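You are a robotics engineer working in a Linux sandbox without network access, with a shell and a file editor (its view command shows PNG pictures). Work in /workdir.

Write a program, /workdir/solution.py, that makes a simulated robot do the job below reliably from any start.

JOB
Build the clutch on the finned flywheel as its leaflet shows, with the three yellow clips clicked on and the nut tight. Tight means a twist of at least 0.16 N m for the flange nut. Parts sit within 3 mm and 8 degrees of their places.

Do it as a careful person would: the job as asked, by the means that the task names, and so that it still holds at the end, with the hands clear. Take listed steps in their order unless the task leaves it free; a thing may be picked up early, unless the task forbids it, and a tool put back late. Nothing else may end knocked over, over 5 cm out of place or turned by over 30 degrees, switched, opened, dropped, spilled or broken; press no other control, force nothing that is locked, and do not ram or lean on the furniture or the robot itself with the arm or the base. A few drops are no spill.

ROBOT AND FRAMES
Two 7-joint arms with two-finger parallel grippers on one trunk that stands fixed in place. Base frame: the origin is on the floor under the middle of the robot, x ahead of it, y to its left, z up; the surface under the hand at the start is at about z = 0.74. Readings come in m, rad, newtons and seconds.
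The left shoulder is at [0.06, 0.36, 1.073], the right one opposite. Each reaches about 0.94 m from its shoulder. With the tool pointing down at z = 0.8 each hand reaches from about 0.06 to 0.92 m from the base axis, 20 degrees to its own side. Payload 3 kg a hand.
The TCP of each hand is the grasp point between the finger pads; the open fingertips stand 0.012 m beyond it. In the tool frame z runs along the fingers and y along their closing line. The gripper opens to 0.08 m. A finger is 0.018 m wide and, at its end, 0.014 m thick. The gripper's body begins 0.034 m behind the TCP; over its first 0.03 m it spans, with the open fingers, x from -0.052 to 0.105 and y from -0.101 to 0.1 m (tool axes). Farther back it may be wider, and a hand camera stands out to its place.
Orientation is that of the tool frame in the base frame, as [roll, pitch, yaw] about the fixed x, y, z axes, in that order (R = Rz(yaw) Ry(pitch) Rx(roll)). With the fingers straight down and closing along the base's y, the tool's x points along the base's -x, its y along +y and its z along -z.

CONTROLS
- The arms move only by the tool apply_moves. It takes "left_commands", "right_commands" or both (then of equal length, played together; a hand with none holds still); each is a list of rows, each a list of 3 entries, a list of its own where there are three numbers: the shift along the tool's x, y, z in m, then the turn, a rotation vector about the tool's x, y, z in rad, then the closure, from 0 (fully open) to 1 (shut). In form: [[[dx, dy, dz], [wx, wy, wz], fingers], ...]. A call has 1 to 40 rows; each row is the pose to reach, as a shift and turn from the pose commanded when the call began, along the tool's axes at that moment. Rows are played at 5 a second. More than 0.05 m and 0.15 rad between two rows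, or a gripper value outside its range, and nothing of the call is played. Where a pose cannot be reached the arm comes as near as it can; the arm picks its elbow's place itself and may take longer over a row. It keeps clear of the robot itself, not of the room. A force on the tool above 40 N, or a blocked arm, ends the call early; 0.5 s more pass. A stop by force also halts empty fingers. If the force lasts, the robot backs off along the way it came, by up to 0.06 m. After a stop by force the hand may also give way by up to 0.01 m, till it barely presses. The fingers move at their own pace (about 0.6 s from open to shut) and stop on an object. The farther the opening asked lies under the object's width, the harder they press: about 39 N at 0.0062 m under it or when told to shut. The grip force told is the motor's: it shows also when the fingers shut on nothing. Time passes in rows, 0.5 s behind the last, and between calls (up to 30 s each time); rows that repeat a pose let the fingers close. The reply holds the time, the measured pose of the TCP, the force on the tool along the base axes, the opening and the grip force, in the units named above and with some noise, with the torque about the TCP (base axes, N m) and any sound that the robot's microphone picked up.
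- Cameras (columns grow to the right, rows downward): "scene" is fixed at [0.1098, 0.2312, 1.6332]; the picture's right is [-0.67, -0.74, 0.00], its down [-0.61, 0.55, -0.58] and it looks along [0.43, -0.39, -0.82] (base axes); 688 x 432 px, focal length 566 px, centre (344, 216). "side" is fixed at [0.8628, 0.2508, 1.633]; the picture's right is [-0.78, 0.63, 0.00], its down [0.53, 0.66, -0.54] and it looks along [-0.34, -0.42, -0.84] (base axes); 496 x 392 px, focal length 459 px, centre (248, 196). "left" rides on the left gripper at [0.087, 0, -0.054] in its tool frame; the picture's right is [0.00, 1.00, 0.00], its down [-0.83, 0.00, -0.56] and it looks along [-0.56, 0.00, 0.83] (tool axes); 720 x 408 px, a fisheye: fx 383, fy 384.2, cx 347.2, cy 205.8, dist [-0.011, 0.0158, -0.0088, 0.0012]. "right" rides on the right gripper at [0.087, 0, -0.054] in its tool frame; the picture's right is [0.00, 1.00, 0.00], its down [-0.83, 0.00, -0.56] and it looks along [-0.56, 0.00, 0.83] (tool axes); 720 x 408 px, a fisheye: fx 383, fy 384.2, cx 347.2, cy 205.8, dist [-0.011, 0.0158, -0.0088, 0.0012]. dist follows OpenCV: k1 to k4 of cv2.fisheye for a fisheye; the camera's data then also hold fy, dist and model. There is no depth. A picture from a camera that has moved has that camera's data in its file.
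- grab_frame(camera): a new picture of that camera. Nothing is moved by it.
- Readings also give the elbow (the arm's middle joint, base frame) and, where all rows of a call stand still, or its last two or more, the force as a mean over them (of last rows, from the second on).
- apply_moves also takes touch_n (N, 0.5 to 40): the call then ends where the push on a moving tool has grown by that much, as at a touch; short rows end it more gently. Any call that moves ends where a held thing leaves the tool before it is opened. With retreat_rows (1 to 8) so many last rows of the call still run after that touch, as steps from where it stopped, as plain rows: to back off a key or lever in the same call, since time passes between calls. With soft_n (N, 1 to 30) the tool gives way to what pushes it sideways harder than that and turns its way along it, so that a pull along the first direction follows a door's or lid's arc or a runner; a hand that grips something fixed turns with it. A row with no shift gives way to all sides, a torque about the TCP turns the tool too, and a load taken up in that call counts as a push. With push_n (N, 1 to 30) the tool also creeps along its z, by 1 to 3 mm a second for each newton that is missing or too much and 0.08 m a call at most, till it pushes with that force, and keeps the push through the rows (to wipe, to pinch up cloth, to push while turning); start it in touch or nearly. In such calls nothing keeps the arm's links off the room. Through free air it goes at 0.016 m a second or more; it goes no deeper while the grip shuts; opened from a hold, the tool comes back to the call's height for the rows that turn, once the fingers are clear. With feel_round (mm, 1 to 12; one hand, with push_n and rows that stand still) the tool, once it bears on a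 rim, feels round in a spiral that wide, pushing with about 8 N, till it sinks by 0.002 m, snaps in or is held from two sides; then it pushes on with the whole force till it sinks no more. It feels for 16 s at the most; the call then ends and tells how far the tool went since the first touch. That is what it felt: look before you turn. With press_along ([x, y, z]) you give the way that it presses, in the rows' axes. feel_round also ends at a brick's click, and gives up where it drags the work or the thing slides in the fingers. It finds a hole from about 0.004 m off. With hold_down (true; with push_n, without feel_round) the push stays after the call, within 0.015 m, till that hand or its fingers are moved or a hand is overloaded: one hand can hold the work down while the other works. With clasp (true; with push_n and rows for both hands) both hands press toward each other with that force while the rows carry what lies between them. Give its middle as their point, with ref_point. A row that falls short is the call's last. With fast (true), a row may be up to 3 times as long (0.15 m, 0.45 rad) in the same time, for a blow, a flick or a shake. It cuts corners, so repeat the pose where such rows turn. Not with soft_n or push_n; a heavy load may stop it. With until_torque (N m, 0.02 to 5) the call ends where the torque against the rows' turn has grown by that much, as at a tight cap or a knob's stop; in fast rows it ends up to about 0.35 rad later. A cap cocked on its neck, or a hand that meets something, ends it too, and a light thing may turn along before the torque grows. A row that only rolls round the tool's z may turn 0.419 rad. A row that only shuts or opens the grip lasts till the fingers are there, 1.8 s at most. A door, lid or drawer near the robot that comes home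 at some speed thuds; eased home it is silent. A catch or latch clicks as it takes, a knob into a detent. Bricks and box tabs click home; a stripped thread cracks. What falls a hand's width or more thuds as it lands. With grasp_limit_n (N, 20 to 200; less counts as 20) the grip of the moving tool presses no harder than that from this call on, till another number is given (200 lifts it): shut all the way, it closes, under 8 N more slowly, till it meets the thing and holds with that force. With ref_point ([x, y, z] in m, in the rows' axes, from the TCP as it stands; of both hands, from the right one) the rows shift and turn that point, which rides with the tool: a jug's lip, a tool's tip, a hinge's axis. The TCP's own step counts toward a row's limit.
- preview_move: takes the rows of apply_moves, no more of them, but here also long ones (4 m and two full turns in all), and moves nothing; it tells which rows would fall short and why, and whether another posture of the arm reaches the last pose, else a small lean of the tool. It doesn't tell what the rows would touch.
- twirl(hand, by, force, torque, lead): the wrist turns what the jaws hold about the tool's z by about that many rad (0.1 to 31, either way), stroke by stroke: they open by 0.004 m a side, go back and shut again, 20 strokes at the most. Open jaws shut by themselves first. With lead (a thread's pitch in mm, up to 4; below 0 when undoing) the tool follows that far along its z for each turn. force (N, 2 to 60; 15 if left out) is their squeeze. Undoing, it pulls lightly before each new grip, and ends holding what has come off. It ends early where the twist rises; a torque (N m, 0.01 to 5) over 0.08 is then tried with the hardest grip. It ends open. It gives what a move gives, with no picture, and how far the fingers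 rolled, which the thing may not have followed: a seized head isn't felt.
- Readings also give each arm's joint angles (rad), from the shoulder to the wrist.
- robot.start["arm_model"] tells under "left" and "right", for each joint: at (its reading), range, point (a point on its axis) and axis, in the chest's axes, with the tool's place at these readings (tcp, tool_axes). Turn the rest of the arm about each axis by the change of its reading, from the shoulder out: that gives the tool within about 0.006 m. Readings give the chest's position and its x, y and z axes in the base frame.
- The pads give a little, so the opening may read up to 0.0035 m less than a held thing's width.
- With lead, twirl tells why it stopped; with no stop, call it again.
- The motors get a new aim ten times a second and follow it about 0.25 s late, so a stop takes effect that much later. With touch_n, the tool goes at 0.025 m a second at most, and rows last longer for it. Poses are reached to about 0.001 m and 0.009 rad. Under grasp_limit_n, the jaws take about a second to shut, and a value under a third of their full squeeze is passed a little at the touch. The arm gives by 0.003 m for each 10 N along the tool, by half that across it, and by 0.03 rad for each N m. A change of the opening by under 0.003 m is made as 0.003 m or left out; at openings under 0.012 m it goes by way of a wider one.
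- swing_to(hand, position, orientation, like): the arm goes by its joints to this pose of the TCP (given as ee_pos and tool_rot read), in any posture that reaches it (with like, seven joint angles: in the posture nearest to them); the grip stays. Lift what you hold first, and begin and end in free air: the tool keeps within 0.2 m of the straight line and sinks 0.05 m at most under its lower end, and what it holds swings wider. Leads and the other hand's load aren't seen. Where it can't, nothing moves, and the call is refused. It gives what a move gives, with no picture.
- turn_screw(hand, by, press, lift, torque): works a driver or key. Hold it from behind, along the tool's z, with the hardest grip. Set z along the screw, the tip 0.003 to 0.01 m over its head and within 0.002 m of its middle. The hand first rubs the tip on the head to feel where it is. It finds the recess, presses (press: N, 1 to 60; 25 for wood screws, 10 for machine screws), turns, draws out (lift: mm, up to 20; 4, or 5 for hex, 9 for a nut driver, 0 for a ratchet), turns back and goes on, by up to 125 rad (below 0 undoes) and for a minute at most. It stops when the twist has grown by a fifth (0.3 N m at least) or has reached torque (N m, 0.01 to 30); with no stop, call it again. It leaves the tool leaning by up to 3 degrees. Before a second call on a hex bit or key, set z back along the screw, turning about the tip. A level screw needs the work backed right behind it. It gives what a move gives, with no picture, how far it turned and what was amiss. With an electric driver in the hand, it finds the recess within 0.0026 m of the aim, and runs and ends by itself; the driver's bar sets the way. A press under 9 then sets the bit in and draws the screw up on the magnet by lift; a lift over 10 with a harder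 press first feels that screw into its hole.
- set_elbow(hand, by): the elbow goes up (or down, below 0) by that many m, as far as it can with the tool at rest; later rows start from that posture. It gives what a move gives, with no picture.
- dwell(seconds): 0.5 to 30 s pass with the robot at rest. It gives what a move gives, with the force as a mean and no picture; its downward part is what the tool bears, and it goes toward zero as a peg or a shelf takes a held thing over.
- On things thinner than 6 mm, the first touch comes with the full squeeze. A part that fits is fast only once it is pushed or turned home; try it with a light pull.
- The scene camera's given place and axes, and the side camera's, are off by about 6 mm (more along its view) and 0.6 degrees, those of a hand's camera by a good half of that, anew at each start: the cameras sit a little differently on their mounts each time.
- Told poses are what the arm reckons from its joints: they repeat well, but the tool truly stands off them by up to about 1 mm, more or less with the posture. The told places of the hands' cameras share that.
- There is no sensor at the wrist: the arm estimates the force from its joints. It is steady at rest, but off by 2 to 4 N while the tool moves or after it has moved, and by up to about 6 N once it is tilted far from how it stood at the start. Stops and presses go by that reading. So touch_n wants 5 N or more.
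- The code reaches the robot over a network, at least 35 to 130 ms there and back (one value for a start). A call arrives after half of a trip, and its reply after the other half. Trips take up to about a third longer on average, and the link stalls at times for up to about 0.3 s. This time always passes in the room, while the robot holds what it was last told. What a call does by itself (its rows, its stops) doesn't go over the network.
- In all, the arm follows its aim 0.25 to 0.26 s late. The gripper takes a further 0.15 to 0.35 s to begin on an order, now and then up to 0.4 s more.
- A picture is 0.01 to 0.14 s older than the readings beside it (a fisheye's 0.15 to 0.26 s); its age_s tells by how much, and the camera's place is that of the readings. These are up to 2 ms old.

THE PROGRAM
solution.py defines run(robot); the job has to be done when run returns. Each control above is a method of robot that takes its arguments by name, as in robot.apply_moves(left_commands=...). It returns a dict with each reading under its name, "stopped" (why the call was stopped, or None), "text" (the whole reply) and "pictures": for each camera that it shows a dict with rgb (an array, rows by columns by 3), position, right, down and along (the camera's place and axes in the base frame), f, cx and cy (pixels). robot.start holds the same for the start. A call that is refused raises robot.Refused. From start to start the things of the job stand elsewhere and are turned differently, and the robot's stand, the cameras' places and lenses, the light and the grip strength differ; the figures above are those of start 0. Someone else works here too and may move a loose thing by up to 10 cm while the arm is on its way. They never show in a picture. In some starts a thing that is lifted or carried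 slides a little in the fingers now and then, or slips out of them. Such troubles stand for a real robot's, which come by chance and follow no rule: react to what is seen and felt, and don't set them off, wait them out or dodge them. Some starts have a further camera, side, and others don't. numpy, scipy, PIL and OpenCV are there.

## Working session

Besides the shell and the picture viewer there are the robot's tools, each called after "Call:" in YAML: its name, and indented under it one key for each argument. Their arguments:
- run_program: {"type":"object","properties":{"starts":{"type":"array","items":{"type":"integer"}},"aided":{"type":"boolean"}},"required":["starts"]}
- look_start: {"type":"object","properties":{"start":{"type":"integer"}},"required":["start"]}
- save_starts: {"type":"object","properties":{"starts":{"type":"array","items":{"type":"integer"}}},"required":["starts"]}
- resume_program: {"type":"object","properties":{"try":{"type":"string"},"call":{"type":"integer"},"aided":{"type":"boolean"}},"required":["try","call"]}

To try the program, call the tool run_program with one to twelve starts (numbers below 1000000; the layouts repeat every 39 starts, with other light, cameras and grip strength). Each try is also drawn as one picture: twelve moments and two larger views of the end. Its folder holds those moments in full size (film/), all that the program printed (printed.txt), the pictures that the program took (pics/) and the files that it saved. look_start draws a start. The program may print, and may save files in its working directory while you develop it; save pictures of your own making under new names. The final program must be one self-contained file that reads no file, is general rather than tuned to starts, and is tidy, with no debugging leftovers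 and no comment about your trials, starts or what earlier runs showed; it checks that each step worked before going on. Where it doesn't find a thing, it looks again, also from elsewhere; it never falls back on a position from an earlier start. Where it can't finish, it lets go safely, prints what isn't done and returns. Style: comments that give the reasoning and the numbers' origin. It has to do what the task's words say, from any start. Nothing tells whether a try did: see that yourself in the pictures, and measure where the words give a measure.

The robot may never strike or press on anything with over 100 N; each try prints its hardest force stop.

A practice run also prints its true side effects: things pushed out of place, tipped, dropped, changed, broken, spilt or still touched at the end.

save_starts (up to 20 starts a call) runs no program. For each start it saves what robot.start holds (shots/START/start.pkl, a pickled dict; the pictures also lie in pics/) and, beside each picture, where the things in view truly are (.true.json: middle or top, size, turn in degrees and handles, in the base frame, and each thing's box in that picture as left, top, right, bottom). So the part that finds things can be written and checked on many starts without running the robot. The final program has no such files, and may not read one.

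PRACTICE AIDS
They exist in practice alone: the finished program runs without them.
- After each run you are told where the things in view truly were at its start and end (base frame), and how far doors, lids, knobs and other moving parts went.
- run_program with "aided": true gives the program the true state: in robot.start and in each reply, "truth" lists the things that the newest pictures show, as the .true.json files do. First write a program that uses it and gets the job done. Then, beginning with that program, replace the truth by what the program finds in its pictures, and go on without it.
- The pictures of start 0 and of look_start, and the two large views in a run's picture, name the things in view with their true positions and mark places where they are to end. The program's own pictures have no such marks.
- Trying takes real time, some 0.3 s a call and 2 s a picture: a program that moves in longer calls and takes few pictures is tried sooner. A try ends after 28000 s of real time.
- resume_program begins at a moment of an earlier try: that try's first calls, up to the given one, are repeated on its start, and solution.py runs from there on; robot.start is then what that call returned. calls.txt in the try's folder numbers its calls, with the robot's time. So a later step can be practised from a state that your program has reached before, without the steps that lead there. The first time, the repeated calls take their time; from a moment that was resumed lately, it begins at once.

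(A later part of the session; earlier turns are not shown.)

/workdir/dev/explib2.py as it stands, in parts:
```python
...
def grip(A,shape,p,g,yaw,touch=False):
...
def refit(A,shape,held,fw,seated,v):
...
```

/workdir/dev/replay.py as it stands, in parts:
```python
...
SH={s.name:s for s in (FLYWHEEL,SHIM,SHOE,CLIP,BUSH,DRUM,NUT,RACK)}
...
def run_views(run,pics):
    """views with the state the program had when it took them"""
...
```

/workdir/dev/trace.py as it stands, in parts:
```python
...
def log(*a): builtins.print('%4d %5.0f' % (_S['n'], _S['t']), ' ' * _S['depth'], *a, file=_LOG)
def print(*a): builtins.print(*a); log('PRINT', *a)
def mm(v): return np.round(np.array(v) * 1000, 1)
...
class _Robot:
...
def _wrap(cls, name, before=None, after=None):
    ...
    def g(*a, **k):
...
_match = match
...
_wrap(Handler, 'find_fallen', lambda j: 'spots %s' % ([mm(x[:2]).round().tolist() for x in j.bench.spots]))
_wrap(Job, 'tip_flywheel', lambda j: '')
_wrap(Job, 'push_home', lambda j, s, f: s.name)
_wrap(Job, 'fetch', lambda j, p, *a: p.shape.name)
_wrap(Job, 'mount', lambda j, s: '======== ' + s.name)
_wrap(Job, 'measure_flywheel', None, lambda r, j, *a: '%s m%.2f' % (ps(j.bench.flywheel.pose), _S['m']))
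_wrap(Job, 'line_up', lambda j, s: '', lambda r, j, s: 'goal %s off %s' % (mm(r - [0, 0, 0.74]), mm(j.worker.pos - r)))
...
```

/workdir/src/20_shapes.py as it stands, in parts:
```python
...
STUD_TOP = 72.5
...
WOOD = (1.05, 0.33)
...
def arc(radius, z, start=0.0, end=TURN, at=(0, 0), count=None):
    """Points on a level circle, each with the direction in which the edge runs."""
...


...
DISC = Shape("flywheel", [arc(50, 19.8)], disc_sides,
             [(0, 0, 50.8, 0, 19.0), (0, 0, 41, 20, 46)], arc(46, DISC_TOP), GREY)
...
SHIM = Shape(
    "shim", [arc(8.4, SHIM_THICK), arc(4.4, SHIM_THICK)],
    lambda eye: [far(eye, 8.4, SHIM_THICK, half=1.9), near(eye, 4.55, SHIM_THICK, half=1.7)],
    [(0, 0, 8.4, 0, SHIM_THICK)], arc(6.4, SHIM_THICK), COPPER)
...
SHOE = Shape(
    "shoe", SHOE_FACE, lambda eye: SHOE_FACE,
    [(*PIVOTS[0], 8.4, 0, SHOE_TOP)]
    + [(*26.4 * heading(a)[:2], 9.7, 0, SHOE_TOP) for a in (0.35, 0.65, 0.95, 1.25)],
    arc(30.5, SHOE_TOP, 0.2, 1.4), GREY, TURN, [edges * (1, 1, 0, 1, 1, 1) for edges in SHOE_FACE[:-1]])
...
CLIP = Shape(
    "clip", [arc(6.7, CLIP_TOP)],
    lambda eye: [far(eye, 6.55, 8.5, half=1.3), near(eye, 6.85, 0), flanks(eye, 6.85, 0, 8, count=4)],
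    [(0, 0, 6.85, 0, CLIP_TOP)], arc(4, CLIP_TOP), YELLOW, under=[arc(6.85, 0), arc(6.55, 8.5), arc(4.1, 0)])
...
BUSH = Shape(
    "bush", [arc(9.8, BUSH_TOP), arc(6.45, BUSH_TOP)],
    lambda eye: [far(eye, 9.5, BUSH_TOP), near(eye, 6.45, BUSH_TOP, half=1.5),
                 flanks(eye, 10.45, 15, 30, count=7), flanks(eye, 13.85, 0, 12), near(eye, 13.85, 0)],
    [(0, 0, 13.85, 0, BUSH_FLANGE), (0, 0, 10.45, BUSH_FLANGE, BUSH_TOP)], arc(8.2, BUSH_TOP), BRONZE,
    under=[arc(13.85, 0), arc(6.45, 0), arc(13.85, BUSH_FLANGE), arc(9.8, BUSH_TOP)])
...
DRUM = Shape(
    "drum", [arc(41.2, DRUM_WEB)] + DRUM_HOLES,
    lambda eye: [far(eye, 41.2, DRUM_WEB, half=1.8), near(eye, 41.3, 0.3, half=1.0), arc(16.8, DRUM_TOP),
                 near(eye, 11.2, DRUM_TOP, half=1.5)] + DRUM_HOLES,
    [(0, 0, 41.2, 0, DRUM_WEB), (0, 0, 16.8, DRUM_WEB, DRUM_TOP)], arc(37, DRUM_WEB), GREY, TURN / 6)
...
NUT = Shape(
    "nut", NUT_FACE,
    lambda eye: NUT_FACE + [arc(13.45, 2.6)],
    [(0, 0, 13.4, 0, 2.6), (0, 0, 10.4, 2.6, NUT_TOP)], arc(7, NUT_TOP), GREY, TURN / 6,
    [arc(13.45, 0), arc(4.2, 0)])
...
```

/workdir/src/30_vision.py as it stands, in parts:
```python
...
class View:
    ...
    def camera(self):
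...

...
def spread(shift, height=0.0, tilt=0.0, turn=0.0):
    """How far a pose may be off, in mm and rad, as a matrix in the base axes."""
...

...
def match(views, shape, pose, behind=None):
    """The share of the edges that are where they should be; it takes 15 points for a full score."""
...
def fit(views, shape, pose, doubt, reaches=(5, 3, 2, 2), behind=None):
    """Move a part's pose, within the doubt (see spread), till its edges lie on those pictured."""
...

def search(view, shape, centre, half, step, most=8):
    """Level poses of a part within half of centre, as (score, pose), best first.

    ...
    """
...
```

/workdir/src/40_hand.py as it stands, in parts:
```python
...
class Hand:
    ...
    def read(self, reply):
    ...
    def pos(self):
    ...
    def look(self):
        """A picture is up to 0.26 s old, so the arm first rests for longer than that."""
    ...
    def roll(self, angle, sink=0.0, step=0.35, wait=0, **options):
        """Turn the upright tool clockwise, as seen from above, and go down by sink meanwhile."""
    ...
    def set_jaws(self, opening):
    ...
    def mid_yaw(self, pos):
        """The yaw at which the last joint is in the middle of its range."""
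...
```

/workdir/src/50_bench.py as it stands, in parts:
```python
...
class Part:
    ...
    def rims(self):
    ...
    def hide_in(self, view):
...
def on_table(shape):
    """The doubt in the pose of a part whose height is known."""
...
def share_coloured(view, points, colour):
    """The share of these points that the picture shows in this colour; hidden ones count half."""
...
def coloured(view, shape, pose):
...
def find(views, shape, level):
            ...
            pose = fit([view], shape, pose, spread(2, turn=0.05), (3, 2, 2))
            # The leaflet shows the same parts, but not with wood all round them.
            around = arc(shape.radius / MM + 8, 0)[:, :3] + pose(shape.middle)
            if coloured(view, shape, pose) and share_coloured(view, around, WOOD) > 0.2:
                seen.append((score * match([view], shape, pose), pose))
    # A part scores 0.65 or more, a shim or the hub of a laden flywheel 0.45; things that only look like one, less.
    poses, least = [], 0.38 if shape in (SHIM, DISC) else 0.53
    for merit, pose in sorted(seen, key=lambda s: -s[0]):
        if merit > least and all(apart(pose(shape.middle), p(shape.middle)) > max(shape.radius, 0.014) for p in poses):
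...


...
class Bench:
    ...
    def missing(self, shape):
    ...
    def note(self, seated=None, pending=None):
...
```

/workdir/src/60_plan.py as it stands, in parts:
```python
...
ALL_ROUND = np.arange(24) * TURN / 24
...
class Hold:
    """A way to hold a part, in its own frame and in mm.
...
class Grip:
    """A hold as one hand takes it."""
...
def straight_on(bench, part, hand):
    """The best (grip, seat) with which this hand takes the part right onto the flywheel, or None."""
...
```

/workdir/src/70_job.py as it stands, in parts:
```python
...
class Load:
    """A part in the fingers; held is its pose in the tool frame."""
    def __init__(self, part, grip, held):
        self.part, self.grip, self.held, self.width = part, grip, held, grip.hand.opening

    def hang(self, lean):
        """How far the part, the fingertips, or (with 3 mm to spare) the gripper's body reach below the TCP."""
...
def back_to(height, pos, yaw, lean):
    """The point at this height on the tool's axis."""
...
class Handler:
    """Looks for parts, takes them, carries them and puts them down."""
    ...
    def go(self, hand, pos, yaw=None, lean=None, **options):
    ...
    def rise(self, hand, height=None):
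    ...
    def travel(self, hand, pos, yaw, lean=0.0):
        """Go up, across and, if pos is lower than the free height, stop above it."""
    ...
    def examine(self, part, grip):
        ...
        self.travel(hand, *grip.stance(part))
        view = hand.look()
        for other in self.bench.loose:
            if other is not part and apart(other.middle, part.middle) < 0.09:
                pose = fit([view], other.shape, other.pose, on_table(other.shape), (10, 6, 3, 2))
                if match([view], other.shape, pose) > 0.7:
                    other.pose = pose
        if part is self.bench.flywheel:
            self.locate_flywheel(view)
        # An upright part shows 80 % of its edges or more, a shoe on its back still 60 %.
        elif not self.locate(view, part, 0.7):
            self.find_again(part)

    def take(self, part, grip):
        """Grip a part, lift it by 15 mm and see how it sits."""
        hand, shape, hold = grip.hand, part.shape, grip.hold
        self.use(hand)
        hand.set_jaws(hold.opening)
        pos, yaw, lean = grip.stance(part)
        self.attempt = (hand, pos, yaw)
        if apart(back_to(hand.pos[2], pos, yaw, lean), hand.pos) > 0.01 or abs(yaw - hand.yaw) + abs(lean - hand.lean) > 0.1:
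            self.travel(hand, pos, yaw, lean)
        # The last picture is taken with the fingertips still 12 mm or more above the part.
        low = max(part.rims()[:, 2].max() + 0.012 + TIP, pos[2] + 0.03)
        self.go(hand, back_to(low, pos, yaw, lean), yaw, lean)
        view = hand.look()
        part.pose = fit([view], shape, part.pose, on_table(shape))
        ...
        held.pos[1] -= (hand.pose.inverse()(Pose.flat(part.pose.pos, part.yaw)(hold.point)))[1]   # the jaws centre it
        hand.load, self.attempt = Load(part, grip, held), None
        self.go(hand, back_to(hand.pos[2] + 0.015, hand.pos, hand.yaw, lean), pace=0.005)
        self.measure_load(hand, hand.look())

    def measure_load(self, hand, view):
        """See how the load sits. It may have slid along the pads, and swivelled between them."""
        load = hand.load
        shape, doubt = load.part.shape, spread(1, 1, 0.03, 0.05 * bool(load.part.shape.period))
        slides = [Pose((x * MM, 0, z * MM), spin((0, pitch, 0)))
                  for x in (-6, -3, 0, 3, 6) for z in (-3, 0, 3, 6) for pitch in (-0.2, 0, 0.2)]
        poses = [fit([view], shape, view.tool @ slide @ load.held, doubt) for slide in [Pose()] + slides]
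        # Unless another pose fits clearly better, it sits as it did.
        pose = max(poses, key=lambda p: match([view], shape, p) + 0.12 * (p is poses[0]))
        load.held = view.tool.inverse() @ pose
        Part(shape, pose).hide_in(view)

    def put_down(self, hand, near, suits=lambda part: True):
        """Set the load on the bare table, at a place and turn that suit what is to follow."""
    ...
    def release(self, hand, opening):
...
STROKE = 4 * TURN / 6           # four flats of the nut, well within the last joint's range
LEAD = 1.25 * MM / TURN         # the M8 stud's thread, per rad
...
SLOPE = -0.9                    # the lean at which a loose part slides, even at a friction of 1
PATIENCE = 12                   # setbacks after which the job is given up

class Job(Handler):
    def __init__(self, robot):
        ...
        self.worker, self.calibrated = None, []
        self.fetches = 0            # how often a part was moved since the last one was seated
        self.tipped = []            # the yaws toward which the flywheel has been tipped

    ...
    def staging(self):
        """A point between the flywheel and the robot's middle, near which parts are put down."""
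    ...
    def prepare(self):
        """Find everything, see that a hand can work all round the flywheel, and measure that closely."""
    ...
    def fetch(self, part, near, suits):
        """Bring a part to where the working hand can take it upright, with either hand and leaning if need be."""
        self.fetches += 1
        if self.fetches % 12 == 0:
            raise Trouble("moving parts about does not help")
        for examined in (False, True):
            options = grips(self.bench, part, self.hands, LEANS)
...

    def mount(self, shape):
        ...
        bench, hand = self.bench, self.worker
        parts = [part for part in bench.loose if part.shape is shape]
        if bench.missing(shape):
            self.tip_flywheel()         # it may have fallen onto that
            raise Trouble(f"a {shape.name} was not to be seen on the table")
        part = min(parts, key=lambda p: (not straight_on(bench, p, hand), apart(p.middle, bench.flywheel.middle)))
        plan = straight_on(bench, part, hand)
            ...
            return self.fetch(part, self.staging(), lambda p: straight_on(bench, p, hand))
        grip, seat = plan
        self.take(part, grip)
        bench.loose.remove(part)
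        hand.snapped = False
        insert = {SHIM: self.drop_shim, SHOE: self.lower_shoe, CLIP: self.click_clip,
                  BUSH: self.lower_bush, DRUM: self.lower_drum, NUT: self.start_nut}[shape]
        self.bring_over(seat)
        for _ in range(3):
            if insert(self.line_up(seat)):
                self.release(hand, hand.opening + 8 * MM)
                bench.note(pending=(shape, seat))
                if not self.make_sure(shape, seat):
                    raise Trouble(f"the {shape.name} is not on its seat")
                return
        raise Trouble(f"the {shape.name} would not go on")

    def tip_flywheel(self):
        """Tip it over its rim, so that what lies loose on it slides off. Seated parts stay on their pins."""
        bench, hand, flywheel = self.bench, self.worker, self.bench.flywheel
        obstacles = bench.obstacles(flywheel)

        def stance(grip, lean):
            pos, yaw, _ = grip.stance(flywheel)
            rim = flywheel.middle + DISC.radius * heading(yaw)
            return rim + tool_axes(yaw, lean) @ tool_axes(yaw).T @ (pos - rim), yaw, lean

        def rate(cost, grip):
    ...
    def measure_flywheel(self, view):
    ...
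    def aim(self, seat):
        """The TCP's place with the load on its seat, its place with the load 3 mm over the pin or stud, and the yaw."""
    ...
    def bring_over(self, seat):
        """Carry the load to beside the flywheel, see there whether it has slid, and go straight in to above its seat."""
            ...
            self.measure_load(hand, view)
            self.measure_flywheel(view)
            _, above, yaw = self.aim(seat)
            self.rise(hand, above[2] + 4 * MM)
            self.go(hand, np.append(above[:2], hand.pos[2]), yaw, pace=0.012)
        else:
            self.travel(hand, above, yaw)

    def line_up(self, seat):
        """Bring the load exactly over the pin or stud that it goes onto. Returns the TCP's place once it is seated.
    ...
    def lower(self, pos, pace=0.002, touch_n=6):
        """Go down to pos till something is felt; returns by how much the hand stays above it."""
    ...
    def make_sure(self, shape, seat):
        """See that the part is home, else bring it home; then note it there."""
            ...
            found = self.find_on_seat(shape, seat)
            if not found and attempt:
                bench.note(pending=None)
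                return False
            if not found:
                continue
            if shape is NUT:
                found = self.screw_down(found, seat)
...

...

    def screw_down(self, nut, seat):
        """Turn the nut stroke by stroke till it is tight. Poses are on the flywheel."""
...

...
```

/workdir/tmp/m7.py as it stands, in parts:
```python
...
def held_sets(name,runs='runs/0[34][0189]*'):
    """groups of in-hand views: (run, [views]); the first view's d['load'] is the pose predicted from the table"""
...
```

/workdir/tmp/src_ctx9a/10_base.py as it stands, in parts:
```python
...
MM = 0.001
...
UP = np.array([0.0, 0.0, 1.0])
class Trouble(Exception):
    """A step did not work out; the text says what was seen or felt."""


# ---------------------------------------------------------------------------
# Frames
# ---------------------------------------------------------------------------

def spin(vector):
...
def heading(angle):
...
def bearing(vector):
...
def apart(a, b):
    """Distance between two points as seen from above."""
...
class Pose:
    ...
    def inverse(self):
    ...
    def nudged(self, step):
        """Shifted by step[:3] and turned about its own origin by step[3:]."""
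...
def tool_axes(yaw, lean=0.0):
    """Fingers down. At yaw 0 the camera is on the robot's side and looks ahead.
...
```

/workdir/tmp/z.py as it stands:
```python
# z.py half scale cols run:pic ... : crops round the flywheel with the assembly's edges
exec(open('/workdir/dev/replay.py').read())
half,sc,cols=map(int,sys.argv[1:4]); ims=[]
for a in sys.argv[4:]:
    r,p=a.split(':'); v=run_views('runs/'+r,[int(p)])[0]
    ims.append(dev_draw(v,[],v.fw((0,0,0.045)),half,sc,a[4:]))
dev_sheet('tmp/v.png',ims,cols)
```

```bash
cd /workdir && awk '$1>=1177 && $1<=1184' runs/041_start106/log.txt | grep -v route| sed 's/  */ /g' | cut -c1-170; python3 tmp/z.py 85 2 4 041_start108:144 041_start108:145 041_start108:192 041_start108:227 041_start106:144 041_start106:145 041_start106:298 041_start106:300 041_start104:126 041_start104:127 041_start108:193 041_start108:228;  awk '$1>=538 && $1<=549' runs/041_start104/log.txt | grep -o "pic [0-9]*" | tr '\n' ' '
```

```text
1177 1522 . r [ 636.1 -118.3 81.7] o7.1 F [0.4, 3.3, -4.5] Tz 0.31 e-264 
1178 1523 . r [ 638. -116.3 81.9] o7.1 F [-0.2, 0.6, -9.1] Tz 0.31 e-265 
1179 1527 . r [ 568.3 -110.1 86. ] o7.1 F [1.7, -0.1, -8.4] Tz 0.06 e-231 
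1179 1527 carry -> True
1180 1529 . r [ 570.6 -110. 81.6] o7.1 F [-0.4, 2.5, -8.6] Tz 0.22 e-225 {'touch_n': 6} ['stopped in row 4 (right hand): the force on the tool changed by as much as was a
1181 1530 . r [ 569.5 -110.5 81.5] o24.2 F [-0.6, 1.4, -0.8] Tz 0.23 e-226 
1182 1532 . r [ 569.7 -110.5 113.4] o24.2 F [-1.7, 1.4, -1.1] Tz 0.19 e-237 
1182 1532 prepare 
1182 1532 survey {}
1183 1534 . r [ 379.7 -359.8 309.5] o24.2 F [0.5, 2.5, 0.2] Tz 0.29 e-361 swing 
1184 1535 . l [379.2 359.8 310.1] o79.7 F [-1.4, 0.1, 0.0] Tz -0.16 e360 
pic 121 pic 122 
```

View /workdir/tmp/v.png

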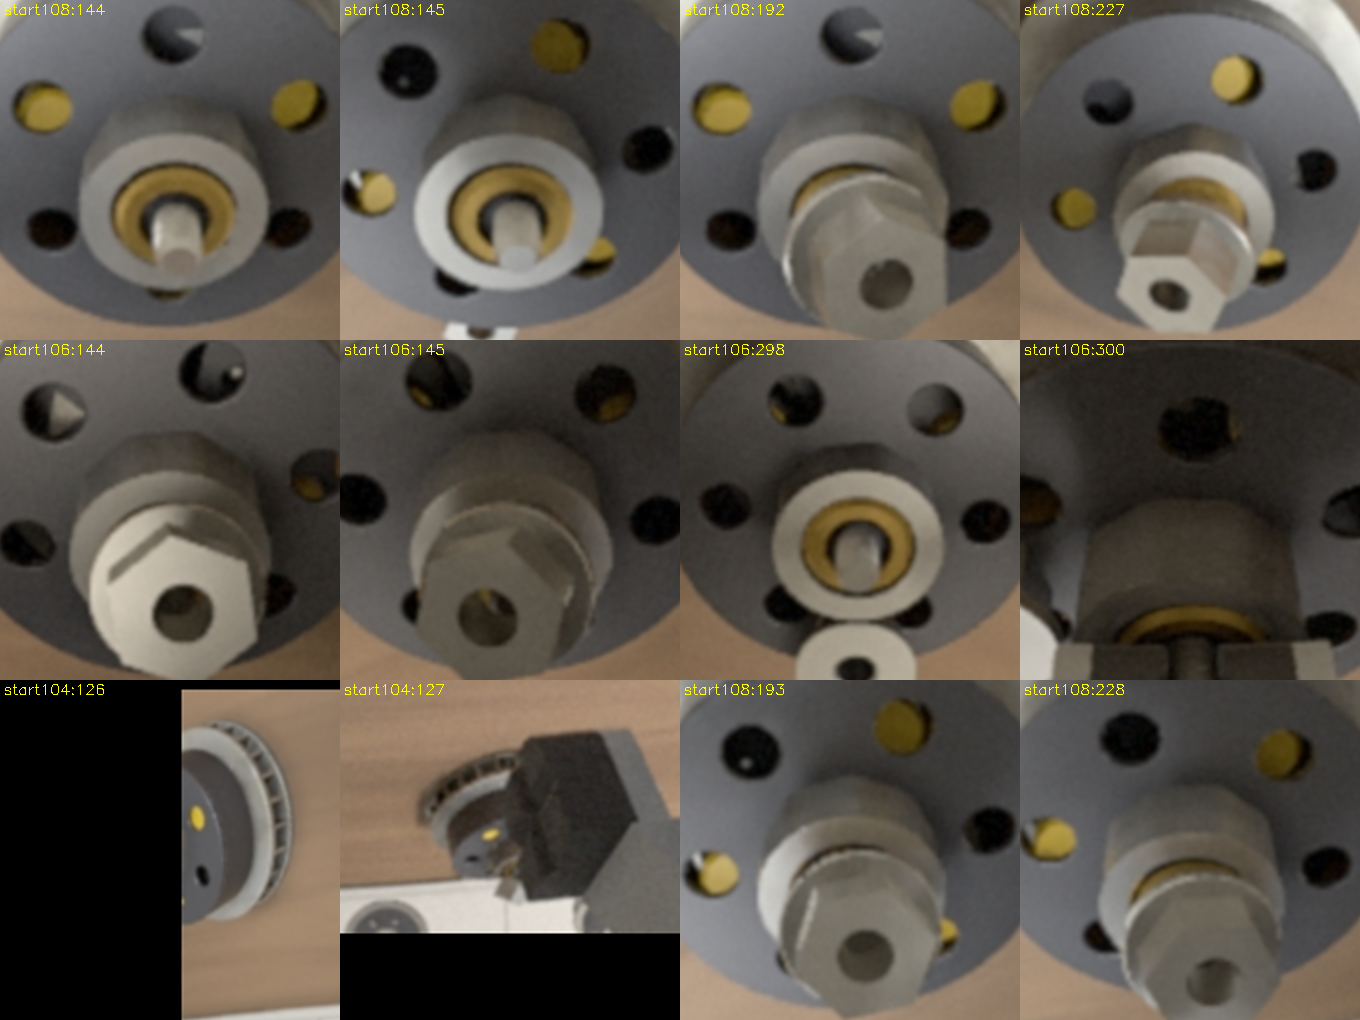

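```bash
cd /workdir && cat > tmp/m8.py <<'E'
exec(open('/workdir/dev/replay.py').read())
import re
def surveys(r):
    out=[];cur=None
    for l in open(r+'/log.txt'):
        if re.search(r' survey \{',l): cur=[]; out.append(cur)
        elif 'survey ->' in l or 'PRINT' in l: cur=None
        elif cur is not None and (m:=re.search(r'look -> pic (\d+)',l)): cur.append(int(m.group(1)))
    return out
def merits(views,shape,level,fw):
    seen=[]
    for view in views:
        ahead = view.camera.pos + 0.13 * heading(bearing(view.camera.axes[:, 2]))
        for score, pose in search(view, shape, np.append(ahead[:2], level), 0.24, max(MM, shape.radius / 30), 10):
            pose = fit([view], shape, pose, spread(2, turn=0.05), (3, 2, 2))
            around = arc(shape.radius / MM + 8, 0)[:, :3] + pose(shape.middle)
            seen.append((round(score*match([view],shape,pose),2),int(1000*apart(pose.pos,fw)),int(coloured(view, shape, pose)),round(share_coloured(view, around, WOOD),2)))
    seen.sort(reverse=True); return [tuple(map(float,s)) for s in seen if s[1]<25][:3],[tuple(map(float,s)) for s in seen if s[1]>=25 and s[2] and s[3]>0.2][:1]
if __name__=='__main__':
  for r in ('runs/041_start108','runs/041_start104','runs/041_start106'):
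    for pics in surveys(r)[1:7]:
        if len(pics)>12: continue
        vs=run_views(r,pics); fw=vs[0].fw.pos; print(r[-8:],pics[0],len(vs[0].seated),'DISC',*merits(vs,DISC,0.74,fw)); 
        if len(vs[0].seated)>=11: print('      DRUM',*merits(vs,DRUM,0.762,fw))
E
python3 tmp/m8.py
```

```text
start108 84 8 DISC [(0.87, 0.0, 1.0, 0.67), (0.65, 0.0, 1.0, 0.65), (0.6, 0.0, 1.0, 0.62)] [(0.16, 210.0, 1.0, 0.24)]
start108 106 9 DISC [(0.92, 0.0, 1.0, 0.67), (0.6, 1.0, 1.0, 0.62), (0.59, 1.0, 1.0, 0.63)] [(0.16, 209.0, 1.0, 0.28)]
start108 146 11 DISC [(0.36, 1.0, 1.0, 0.59), (0.35, 13.0, 1.0, 0.48), (0.35, 8.0, 1.0, 0.6)] [(0.18, 194.0, 1.0, 0.23)]
      DRUM [(0.78, 0.0, 1.0, 0.07), (0.72, 0.0, 1.0, 0.02), (0.69, 0.0, 1.0, 0.03)] [(0.14, 27.0, 1.0, 0.47)]
start108 158 11 DISC [(0.36, 1.0, 1.0, 0.56), (0.34, 13.0, 1.0, 0.43), (0.33, 8.0, 1.0, 0.62)] [(0.13, 195.0, 1.0, 0.23)]
      DRUM [(0.78, 0.0, 1.0, 0.05), (0.72, 0.0, 1.0, 0.02), (0.7, 0.0, 1.0, 0.02)] [(0.1, 176.0, 1.0, 0.3)]
start108 170 11 DISC [(0.4, 8.0, 1.0, 0.62), (0.37, 1.0, 1.0, 0.54), (0.35, 13.0, 1.0, 0.45)] [(0.17, 209.0, 1.0, 0.23)]
      DRUM [(0.77, 0.0, 1.0, 0.08), (0.73, 0.0, 1.0, 0.02), (0.69, 0.0, 1.0, 0.02)] [(0.11, 176.0, 1.0, 0.3)]
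start108 194 11 DISC [(0.43, 3.0, 1.0, 0.63), (0.37, 0.0, 1.0, 0.56), (0.28, 9.0, 1.0, 0.67)] [(0.11, 188.0, 1.0, 0.33)]
      DRUM [(0.63, 0.0, 1.0, 0.02), (0.62, 1.0, 1.0, 0.08), (0.56, 1.0, 1.0, 0.03)] [(0.14, 25.0, 1.0, 0.5)]
start104 123 11 DISC [(0.46, 1.0, 1.0, 0.47), (0.41, 4.0, 1.0, 0.67), (0.35, 10.0, 1.0, 0.53)] [(0.24, 181.0, 1.0, 0.24)]
      DRUM [(0.68, 1.0, 1.0, 0.05), (0.63, 1.0, 1.0, 0.03), (0.6, 1.0, 1.0, 0.1)] [(0.15, 29.0, 1.0, 0.57)]
start104 159 11 DISC [(0.45, 1.0, 1.0, 0.49), (0.4, 3.0, 1.0, 0.65), (0.33, 9.0, 1.0, 0.67)] [(0.2, 170.0, 1.0, 0.31)]
      DRUM [(0.77, 1.0, 1.0, 0.05), (0.75, 1.0, 1.0, 0.02), (0.75, 1.0, 1.0, 0.0)] [(0.1, 56.0, 1.0, 0.65)]
start104 214 11 DISC [(0.44, 1.0, 1.0, 0.51), (0.38, 3.0, 1.0, 0.67), (0.37, 10.0, 1.0, 0.52)] [(0.21, 183.0, 1.0, 0.21)]
      DRUM [(0.76, 1.0, 1.0, 0.07), (0.75, 1.0, 1.0, 0.02), (0.73, 0.0, 1.0, 0.02)] [(0.12, 187.0, 1.0, 0.23)]
start106 70 5 DISC [(0.9, 1.0, 1.0, 0.63), (0.78, 1.0, 1.0, 0.8), (0.68, 1.0, 1.0, 0.67)] [(0.22, 285.0, 1.0, 0.27)]
start106 146 11 DISC [(0.65, 0.0, 1.0, 0.75), (0.51, 4.0, 1.0, 0.68), (0.41, 1.0, 1.0, 0.63)] [(0.25, 307.0, 1.0, 0.27)]
      DRUM [(0.66, 1.0, 1.0, 0.1), (0.65, 2.0, 1.0, 0.13), (0.65, 1.0, 1.0, 0.07)] [(0.21, 29.0, 1.0, 0.57)]
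start106 184 11 DISC [(0.58, 6.0, 1.0, 0.73), (0.5, 9.0, 1.0, 0.65), (0.33, 8.0, 1.0, 0.63)] [(0.21, 286.0, 1.0, 0.23)]
      DRUM [(0.75, 7.0, 1.0, 0.07), (0.72, 6.0, 1.0, 0.0), (0.7, 7.0, 1.0, 0.05)] [(0.16, 40.0, 1.0, 0.57)]
start106 223 11 DISC [(0.58, 3.0, 1.0, 0.72), (0.51, 4.0, 1.0, 0.65), (0.43, 6.0, 1.0, 0.63)] [(0.23, 309.0, 1.0, 0.25)]
      DRUM [(0.73, 3.0, 1.0, 0.0), (0.69, 4.0, 1.0, 0.03), (0.59, 3.0, 1.0, 0.02)] [(0.16, 31.0, 1.0, 0.48)]
```

```bash
cd /workdir && cp -r src tmp/src_ctx9b && python3 - <<'E'
def sub(f,a,b,n=1):
    s=open(f).read(); assert s.count(a)==n,(f,a,s.count(a)); open(f,'w').write(s.replace(a,b))
f='src/50_bench.py'
sub(f,'''            # The leaflet shows the same parts, but not with wood all round them.
            around = arc(shape.radius / MM + 8, 0)[:, :3] + pose(shape.middle)
''','''            # The leaflet shows the same parts, but not with wood round them. The drum may have the flywheel under it.
            around = arc(shape.radius / MM + (22 if shape is DRUM else 8), 0)[:, :3] + pose(shape.middle)
''')
sub(f,'''    # A part scores 0.65 or more, a shim or the hub of a laden flywheel 0.45; things that only look like one, less.
    poses, least = [], 0.38 if shape in (SHIM, DISC) else 0.53
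''','''    # A part scores 0.6 or more, a shim 0.5 and a laden flywheel 0.35; things that only look like them, less.
    poses, least = [], {SHIM: 0.38, DISC: 0.3}.get(shape, 0.52)
''')
f='src/70_job.py'
sub(f,'''        self.part, self.grip, self.held, self.width = part, grip, held, grip.hand.opening
''','''        self.part, self.grip, self.held, self.width = part, grip, held, grip.hand.opening
        self.as_taken, self.slid = held, False
''')
sub(f,'''        """Grip a part, lift it by 15 mm and see how it sits."""''','''        """Grip a part, see how it sits in the fingers, and lift it by 15 mm."""''')
sub(f,'''        hand.load, self.attempt = Load(part, grip, held), None
        self.go(hand, back_to(hand.pos[2] + 0.015, hand.pos, hand.yaw, lean), pace=0.005)
        self.measure_load(hand, hand.look())

    def measure_load(self, hand, view):
        """See how the load sits. It may have slid along the pads, and swivelled between them."""
        load = hand.load
        shape, doubt = load.part.shape, spread(1, 1, 0.03, 0.05 * bool(load.part.shape.period))
        slides = [Pose((x * MM, 0, z * MM), spin((0, pitch, 0)))
                  for x in (-6, -3, 0, 3, 6) for z in (-3, 0, 3, 6) for pitch in (-0.2, 0, 0.2)]
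        poses = [fit([view], shape, view.tool @ slide @ load.held, doubt) for slide in [Pose()] + slides]
        # Unless another pose fits clearly better, it sits as it did.
        pose = max(poses, key=lambda p: match([view], shape, p) + 0.12 * (p is poses[0]))
        load.held = view.tool.inverse() @ pose
        Part(shape, pose).hide_in(view)
''','''        view = hand.look()
        held = view.tool.inverse() @ fit([view], shape, view.tool @ held, on_table(shape), (8, 5, 3, 2))
        hand.load, self.attempt = Load(part, grip, held), None
        self.go(hand, back_to(hand.pos[2] + 0.015, hand.pos, hand.yaw, lean), pace=0.005)

    def measure_load(self, hand, view):
        """See whether the load still sits as it was taken.

        One camera cannot tell how far along its line of sight a part is; that was known only while the part lay
        on the table. So it is fitted across that line alone, and once it has slid it has to be taken anew.
        """
        load, shape = hand.load, hand.load.part.shape
        start = view.tool @ load.as_taken
        sight = start(shape.middle + shape.height / 2 * UP) - view.camera.pos
        across = np.cross(sight, view.tool.axes[:, 1]) / np.linalg.norm(sight)
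        doubt = spread(0, 0, 0.02, 0.03 * bool(shape.period))
        doubt[:3, :2] = np.c_[across, 0.5 * view.tool.axes[:, 1]] * MM
        poses = [fit([view], shape, start.nudged(np.r_[slide * MM * across, 0, 0, 0]), doubt) for slide in (0, -3, 3, -6, 6)]
        # Unless another pose fits clearly better, it sits as it did.
        pose = max(poses, key=lambda p: match([view], shape, p) + 0.12 * (p is poses[0]))
        load.held = view.tool.inverse() @ pose
        load.slid = (match([view], shape, pose) < 0.45 or pose.tilt > 0.12
                     or np.linalg.norm(pose(shape.middle) - start(shape.middle)) > MM)
        Part(shape, pose).hide_in(view)
''')
open('tmp/m9.py','w').write('''exec(open('/workdir/tmp/m7.py').read().split("if __name__")[0])
class H: pass
for name in sys.argv[1:]:
  rows=[]
  for r,pics in held_sets(name,'runs/0[34][019]*'):
    if len(pics)<2: continue
    vs=run_views(r,pics); v=vs[0]; shape=SH[name]; held=v.tool.inverse()@v.load[1]
    if v.load[1].tilt>0.1: continue
    # as in take, but 15 mm up
    h=H(); h.opening=v.opening; g=H(); g.hand=h; first=held
    held=v.tool.inverse()@fit([v],shape,v.tool@held,on_table(shape),(8,5,3,2)); m0=match([v],shape,v.tool@held)
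    h.load=Load(Part(shape,Pose()),g,held); out=[]
    for w in vs[1:]:
        import copy; u=copy.copy(w); u.clear=w.clear.copy(); Handler.measure_load(None,h,u); p=w.tool@h.load.held
        out.append((np.linalg.norm(h.load.held(shape.middle)-held(shape.middle))*1e3,match([w],shape,p),p.tilt,h.load.slid))
    o=np.array(out); rows.append((o[:,0].max(),o[:,1].min(),o[:,2].max(),(held(shape.middle)-first(shape.middle))[0]*1e3,m0))
    if o[:,3].any() or abs(rows[-1][3])>1.2: print('  ',name,r[5:],pics[0],'first dx %.1f m%.2f'%rows[-1][3:],' '.join('%.1f/%.2f/%.2f%s'%(a,b,c,'*'*int(d)) for a,b,c,d in out))
  R=np.array(rows); print(name,len(R),'shift',np.percentile(R[:,0],[50,80,90]).round(2),'match',np.percentile(R[:,1],[5,20,50]).round(2),'tilt',np.percentile(R[:,2],[50,90]).round(2),'dx',np.percentile(R[:,3],[10,50,90]).round(2))
''')
E
(OMP_NUM_THREADS=1 python3 tmp/m9.py shim clip nut > tmp/o0 & OMP_NUM_THREADS=1 python3 tmp/m9.py shoe bush drum > tmp/o1; wait); cat tmp/o0 tmp/o1
```

```text
   shim 039_start89 34 first dx -2.3 m0.95 0.1/1.00/0.01 0.1/0.89/0.01 0.1/0.89/0.01 0.1/0.79/0.01
   shim 040_start100 24 first dx 3.2 m0.45 2.6/0.85/0.01* 2.6/0.75/0.01*
   shim 040_start101 27 first dx -1.2 m1.00 0.1/1.00/0.01 0.1/1.00/0.00
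   shim 041_start106 34 first dx -0.3 m1.00 0.0/0.95/0.01 0.1/0.80/0.01 0.8/0.50/0.01 6.4/0.67/0.01* 0.7/0.68/0.01 0.8/0.75/0.02 0.8/0.75/0.01 0.9/0.80/0.00 0.9/0.80/0.01
   shim 041_start108 30 first dx 3.6 m0.45 2.4/0.94/0.01* 2.6/0.79/0.00* 2.5/0.74/0.01*
   shim 041_start98 97 first dx 3.1 m0.95 0.1/0.95/0.00 0.1/0.89/0.00
shim 56 shift [0.12 0.17 0.26] match [0.78 0.85 0.9 ] tilt [0.01 0.01] dx [-0.66 -0.2   0.38]
   clip 040_start101 96 first dx -0.5 m1.00 1.0/1.00/0.01* 1.1/1.00/0.00*
clip 50 shift [0.1  0.14 0.2 ] match [0.88 0.94 1.  ] tilt [0.01 0.02] dx [-0.62 -0.27 -0.03]
nut 18 shift [0.09 0.14 0.16] match [0.69 0.8  0.9 ] tilt [0.01 0.01] dx [-0.52 -0.21  0.21]
shoe 55 shift [0.13 0.17 0.21] match [0.74 0.81 0.85] tilt [0.01 0.02] dx [-0.68 -0.32 -0.02]
   bush 040_start93 100 first dx -0.0 m0.92 2.2/0.43/0.01* 6.8/0.44/0.01* 2.3/0.50/0.01* 2.4/0.47/0.03* 2.4/0.50/0.01*
bush 15 shift [0.1  0.13 0.23] match [0.72 0.9  0.92] tilt [0.01 0.02] dx [-0.53 -0.27 -0.01]
   drum 040_start100 103 first dx -0.0 m0.95 3.8/0.47/0.01* 3.9/0.48/0.02* 3.9/0.45/0.02* 4.0/0.46/0.02* 4.0/0.47/0.02*
drum 15 shift [0.07 0.1  0.13] match [0.71 0.87 0.89] tilt [0.01 0.01] dx [-0.29 -0.03  0.39]
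```

```bash
cd /workdir && python3 - <<'E'
def sub(f,a,b,n=1):
    s=open(f).read(); assert s.count(a)==n,(f,a,s.count(a)); open(f,'w').write(s.replace(a,b))
f='src/30_vision.py'
sub(f,'''def search(view, shape, centre, half, step, most=8):''','''def refit(view, shape, pose, doubt, way):
    """Fit a part that is probably still at this pose, but may have moved by some mm along this way."""
    poses = [fit([view], shape, Pose(pose.pos + slide * MM * way, pose.axes), doubt) for slide in (0, -3, 3, -6, 6)]
    return max(poses, key=lambda p: match([view], shape, p) + 0.12 * (p is poses[0]))


def search(view, shape, centre, half, step, most=8):''')
f='src/70_job.py'
sub(f,'''fit([view], shape, view.tool @ held, on_table(shape), (8, 5, 3, 2))''','''refit(view, shape, view.tool @ held, on_table(shape), heading(yaw))''')
sub(f,'''        poses = [fit([view], shape, start.nudged(np.r_[slide * MM * across, 0, 0, 0]), doubt) for slide in (0, -3, 3, -6, 6)]
        # Unless another pose fits clearly better, it sits as it did.
        pose = max(poses, key=lambda p: match([view], shape, p) + 0.12 * (p is poses[0]))
        load.held = view.tool.inverse() @ pose
        load.slid = (match([view], shape, pose) < 0.45 or pose.tilt > 0.12
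                     or np.linalg.norm(pose(shape.middle) - start(shape.middle)) > MM)
''','''        pose = refit(view, shape, start, doubt, across)
        load.held = view.tool.inverse() @ pose
        # A part that sits still is found within 0.3 mm, with 60 % of its edges or more.
        load.slid = (match([view], shape, pose) < 0.45 or pose.tilt > 0.12
                     or np.linalg.norm(pose(shape.middle) - start(shape.middle)) > 0.7 * MM)
''')
sub(f,'''        self.fetches += 1
        if self.fetches % 12 == 0:
            raise Trouble("moving parts about does not help")
''','')
sub(f,'''        self.fetches = 0            # how often a part was moved since the last one was seated
''','''        self.moves = 0              # how often a part was moved since the last one was seated
''')
sub(f,'self.fetches = 0\n','self.moves = 0\n')
sub(f,'''        parts = [part for part in bench.loose if part.shape is shape]
        if bench.missing(shape):''','''        parts = [part for part in bench.loose if part.shape is shape]
        self.moves += 1
        if self.moves % 12 == 0:
            raise Trouble("moving parts about does not help")
        if bench.missing(shape):''')
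s=open(f).read()
a=s.index("        grip, seat = plan\n"); b=s.index("    def tip_flywheel")
s=s[:a]+'''        grip, seat = plan
        self.take(part, grip)
        self.put_on(seat)

    def put_on(self, seat):
        """Put the worker's load onto its seat; or, if it has slid in the fingers, back onto the table."""
        bench, hand = self.bench, self.worker
        part, shape = hand.load.part, hand.load.part.shape
        insert = {SHIM: self.drop_shim, SHOE: self.lower_shoe, CLIP: self.click_clip,
                  BUSH: self.lower_bush, DRUM: self.lower_drum, NUT: self.start_nut}[shape]
        hand.snapped = False
        self.bring_over(seat)
        for _ in range(2):
            goal = self.line_up(seat)
            if hand.load.slid:
                bench.note(pending=None)
                return self.put_down(hand, self.staging(), lambda p: straight_on(bench, p, hand))
            if insert(goal):
                bench.loose.remove(part)
                self.release(hand, hand.opening + 8 * MM)
                bench.note(pending=(shape, seat))
                return self.make_sure(shape, seat)
        raise Trouble(f"the {shape.name} would not go on")

'''+s[b:]
open(f,'w').write(s)
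sub(f,'''            self.measure_flywheel(view)
            _, above, yaw = self.aim(seat)
            self.rise(hand, above[2] + 4 * MM)
            self.go(hand, np.append(above[:2], hand.pos[2]), yaw, pace=0.012)
''','''            self.measure_flywheel(view)
            if not hand.load.slid:
                _, above, yaw = self.aim(seat)
                self.rise(hand, above[2] + 4 * MM)
                self.go(hand, np.append(above[:2], hand.pos[2]), yaw, pace=0.012)
''')
E
grep -n "def line_up" -A24 src/70_job.py | head -5; grep -n "def make_sure" -A30 src/70_job.py | head -3
```

```text
564:    def line_up(self, seat):
565-        """Bring the load exactly over the pin or stud that it goes onto. Returns the TCP's place once it is seated.
566-
567-        Part and flywheel are measured in the same picture, so that what is left of the camera's error cancels.
568-        """
658:    def make_sure(self, shape, seat):
659-        """See that the part is home, else bring it home; then note it there."""
660-        bench, hand = self.bench, self.worker
```

```bash
cd /workdir && python3 - <<'E'
def sub(f,a,b,n=1):
    s=open(f).read(); assert s.count(a)==n,(f,a,s.count(a)); open(f,'w').write(s.replace(a,b))
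sub('src/10_base.py','''what was seen or felt."""
''','''what was seen or felt."""


class Slid(Trouble):
    """A part is still in the fingers, but not as it was taken."""
''')
f='src/70_job.py'
sub(f,'''        self.as_taken, self.slid = held, False
''','''        self.as_taken = held
''')
sub(f,'''        load.slid = (match([view], shape, pose) < 0.45 or pose.tilt > 0.12
                     or np.linalg.norm(pose(shape.middle) - start(shape.middle)) > 0.7 * MM)
''','''        if (match([view], shape, pose) < 0.45 or pose.tilt > 0.12
                or np.linalg.norm(pose(shape.middle) - start(shape.middle)) > 0.7 * MM):
            raise Slid(f"the {shape.name} has slid in the fingers")
''')
sub(f,'''            if not hand.load.slid:
                _, above, yaw = self.aim(seat)
                self.rise(hand, above[2] + 4 * MM)
                self.go(hand, np.append(above[:2], hand.pos[2]), yaw, pace=0.012)
''','''            _, above, yaw = self.aim(seat)
            self.rise(hand, above[2] + 4 * MM)
            self.go(hand, np.append(above[:2], hand.pos[2]), yaw, pace=0.012)
''')
s=open(f).read()
a=s.index("        grip, seat = plan\n"); b=s.index("    def tip_flywheel")
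s=s[:a]+'''        grip, seat = plan
        self.take(part, grip)
        try:
            self.put_on(part, seat)
        except Slid as slid:
            print(f"Putting it back, as {slid}.")
            bench.note(pending=None)
            self.put_down(hand, self.staging(), lambda p: straight_on(bench, p, hand))

    def put_on(self, part, seat):
        bench, hand, shape = self.bench, self.worker, part.shape
        insert = {SHIM: self.drop_shim, SHOE: self.lower_shoe, CLIP: self.click_clip,
                  BUSH: self.lower_bush, DRUM: self.lower_drum, NUT: self.start_nut}[shape]
        hand.snapped = False
        self.bring_over(seat)
        if not any(insert(self.line_up(seat)) for _ in range(2)):
            raise Trouble(f"the {shape.name} would not go on")
        bench.loose.remove(part)
        self.release(hand, hand.opening + 8 * MM)
        bench.note(pending=(shape, seat))
        if not self.make_sure(shape, seat):
            raise Trouble(f"the {shape.name} is not on its seat")

'''+s[b:]
open(f,'w').write(s)
sub(f,'''            if not found and attempt:
                bench.note(pending=None)
                return False
''','''            if not found and attempt:
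                bench.note(pending=None)
                if shape is NUT:
                    self.clear_stud()
                return False
''')
sub(f,'''    def screw_down(self, nut, seat):''','''    def clear_stud(self):
        """A nut that is not seen square on the stud may sit cocked on its tip. If the jaws meet it there, take it off."""
        hand, nut = self.worker, Part(NUT, Pose(self.bench.flywheel.middle + (STUD_TOP - 5) * MM * UP))
        grip = Grip(hand, Hold((0, 0, 3), [], 44, 19), hand.mid_yaw(nut.middle) - STROKE / 2, 0.0, 0.0)
        pos, yaw, _ = grip.stance(nut)
        hand.set_jaws(grip.hold.opening)
        self.travel(hand, pos, yaw)
        self.lower(pos, 0.004)
        hand.set_jaws(0.0)
        if hand.opening < 14 * MM:      # the bare stud
            return self.release(hand, grip.hold.opening)
        hand.roll(-STROKE, -LEAD * STROKE)
        hand.load = Load(nut, grip, hand.pose.inverse() @ nut.pose)
        hand.load.width = min(hand.opening, 19 * MM)        # it may yet turn its flats to the jaws
        raise Trouble("the nut sat cocked on the stud")

    def screw_down(self, nut, seat):''')
sub(f,'''            return rim + tool_axes(yaw, lean) @ tool_axes(yaw).T @ (pos - rim), yaw, lean
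''','''            # The arm gives by 2.5 mm under the flywheel's weight, which has to rest on the rim.
            return rim + tool_axes(yaw, lean) @ tool_axes(yaw).T @ (pos - rim) - 2.5 * MM * UP, yaw, lean
''')
sub(f,'PATIENCE = 12                   # ','PATIENCE = 20                   # ')
f='dev/trace.py'
sub(f,"_wrap(Job, 'tip_flywheel', lambda j: '')","_wrap(Job, 'tip_flywheel', lambda j: '')\n_wrap(Job, 'clear_stud', lambda j: '')\n_rf = refit\ndef refit(view, shape, pose, doubt, way):\n    r = _rf(view, shape, pose, doubt, way); log('  refit', shape.name, mm((r(shape.middle) - pose(shape.middle)) @ view.tool.axes), 'm%.2f' % _match([view], shape, r)); return r")
E
cat > tmp/tip.py <<'E'
def run(robot):
    robot=_Robot(robot); job=Job(robot); b=job.bench
    job.prepare(); hand=job.worker
    real=holds
    globals()['holds']=lambda bench,part: [Hold((0,0,63),ALL_ROUND,24,8)] if part is bench.flywheel else real(bench,part)
    f=hand.follow
    def follow(st,**k):
        if len(st) in (11,16) and abs(st[0][2]-st[-1][2])>0.8:
            for i in range(0,len(st),3):
                f(st[i:i+3],**k); v=hand.look(); sh=b.flywheel.shape
                ps_=[fit([v],sh,v.tool@Pose((0,0,0.008))@Pose(axes=spin((0,a,0)))@Pose((0,0,-0.008))@hand.load.held,spread(1,1,0.05,0.02)) for a in np.arange(-0.9,0.91,0.1)]
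                p=max(ps_,key=lambda p:_match([v],sh,p))
                print('lean %.2f'%hand.lean,'F',hand.force,'T',hand.torque,'tilt %.2f m%.2f'%(p.tilt,_match([v],sh,p)),'low %.1f'%(1000*(Part(sh,p).rims()[:,2].min()-b.level)))
            robot.grab_frame(camera='scene')
            return True
        return f(st,**k)
    hand.follow=follow
    job.tip_flywheel()
E
dev/build.sh dev/trace.py tmp/tip.py
```

```text
(no output)
```

Call:
run_program:
  starts: [106]

```text
start 106: the program ran to its end; ended at 128 s after 106 calls; force stops 0; side effects: none; picture: runs/042_start106/film.png
truly, at the start (base frame, m): finned flywheel middle [0.638, -0.116, 0.776], turned 56.0 degrees; copper shim middle [0.645, 0.086, 0.756], turned -90.0 degrees; clutch shoe middle [0.776, -0.131, 0.746], turned -175.0 degrees; copper shim middle [0.645, 0.04, 0.756], turned -90.0 degrees; clutch shoe middle [0.797, 0.043, 0.746], turned 16.0 degrees; copper shim middle [0.645, -0.006, 0.756], turned -90.0 degrees; clutch shoe middle [0.784, -0.24, 0.746], turned -170.0 degrees; bronze bush middle [0.549, -0.379, 0.756], turned -171.0 degrees; clutch drum middle [0.774, -0.361, 0.76], turned -144.0 degrees; pivot clip middle [0.585, -0.331, 0.744], turned -74.0 degrees; pivot clip middle [0.716, -0.008, 0.744], turned -115.0 degrees; pivot clip middle [0.486, -0.306, 0.744], turned -173.0 degrees; flange nut middle [0.823, -0.046, 0.747], turned -3.0 degrees; valve cap middle [0.645, 0.281, 0.751], turned -90.0 degrees; valve cap middle [0.645, 0.353, 0.751], turned -90.0 degrees
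truly, at the end (base frame, m): finned flywheel middle [0.638, -0.115, 0.776], turned 41.0 degrees; copper shim middle [0.645, 0.086, 0.756], turned -90.0 degrees; clutch shoe middle [0.776, -0.131, 0.746], turned -175.0 degrees; copper shim middle [0.645, 0.04, 0.756], turned -90.0 degrees; clutch shoe middle [0.797, 0.043, 0.746], turned 16.0 degrees; copper shim middle [0.645, -0.006, 0.756], turned -90.0 degrees; clutch shoe middle [0.784, -0.24, 0.746], turned -170.0 degrees; bronze bush middle [0.549, -0.379, 0.756], turned -171.0 degrees; clutch drum middle [0.774, -0.361, 0.76], turned -144.0 degrees; pivot clip middle [0.585, -0.331, 0.744], turned -74.0 degrees; pivot clip middle [0.716, -0.008, 0.744], turned -115.0 degrees; pivot clip middle [0.486, -0.306, 0.744], turned -173.0 degrees; flange nut middle [0.823, -0.046, 0.747], turned -3.0 degrees; clutch leaflet middle [0.963, -0.136, 0.873], turned -90.0 degrees; valve cap middle [0.645, 0.353, 0.751], turned -90.0 degrees; valve cap middle [0.645, 0.425, 0.751], turned -90.0 degrees
lean -0.18 F [-1.2 -0.9 -5.4] T [-0.02  0.07  0.17] tilt 0.08 m0.85 low 0.7
lean -0.45 F [ 0.4 -1.  -4.7] T [-0.13  0.18 -0.04] tilt 0.18 m0.82 low 3.7
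lean -0.72 F [-1.4 -0.9 -4.2] T [ 0.06 -0.03  0.04] tilt 0.30 m0.77 low 1.5
lean -0.90 F [ 0.  -2.1  6.8] T [-0.33  0.    0.25] tilt 0.42 m0.89 low 0.6
lean -0.78 F [-0.4 -2.5  3. ] T [-0.11  0.04  0.47] tilt 0.28 m0.91 low 0.0
lean -0.60 F [-1.8  0.1 -4.8] T [-0.24 -0.01  0.13] tilt 0.10 m0.81 low 5.4
lean -0.42 F [-1.9 -0.6 -5.2] T [-0.11 -0.24  0.08] tilt 0.08 m0.73 low 8.5
lean -0.24 F [-1.8  1.2 -3.4] T [-0.21 -0.05  0.12] tilt 0.10 m0.66 low 2.0
lean -0.06 F [-1.1 -0.3 -1.2] T [-0.34 -0.02  0.24] tilt 0.01 m0.79 low 0.2
lean 0.00 F [-1.8  1.   4.1] T [-0.34  0.11  0.22] tilt 0.05 m0.62 low -2.6
```

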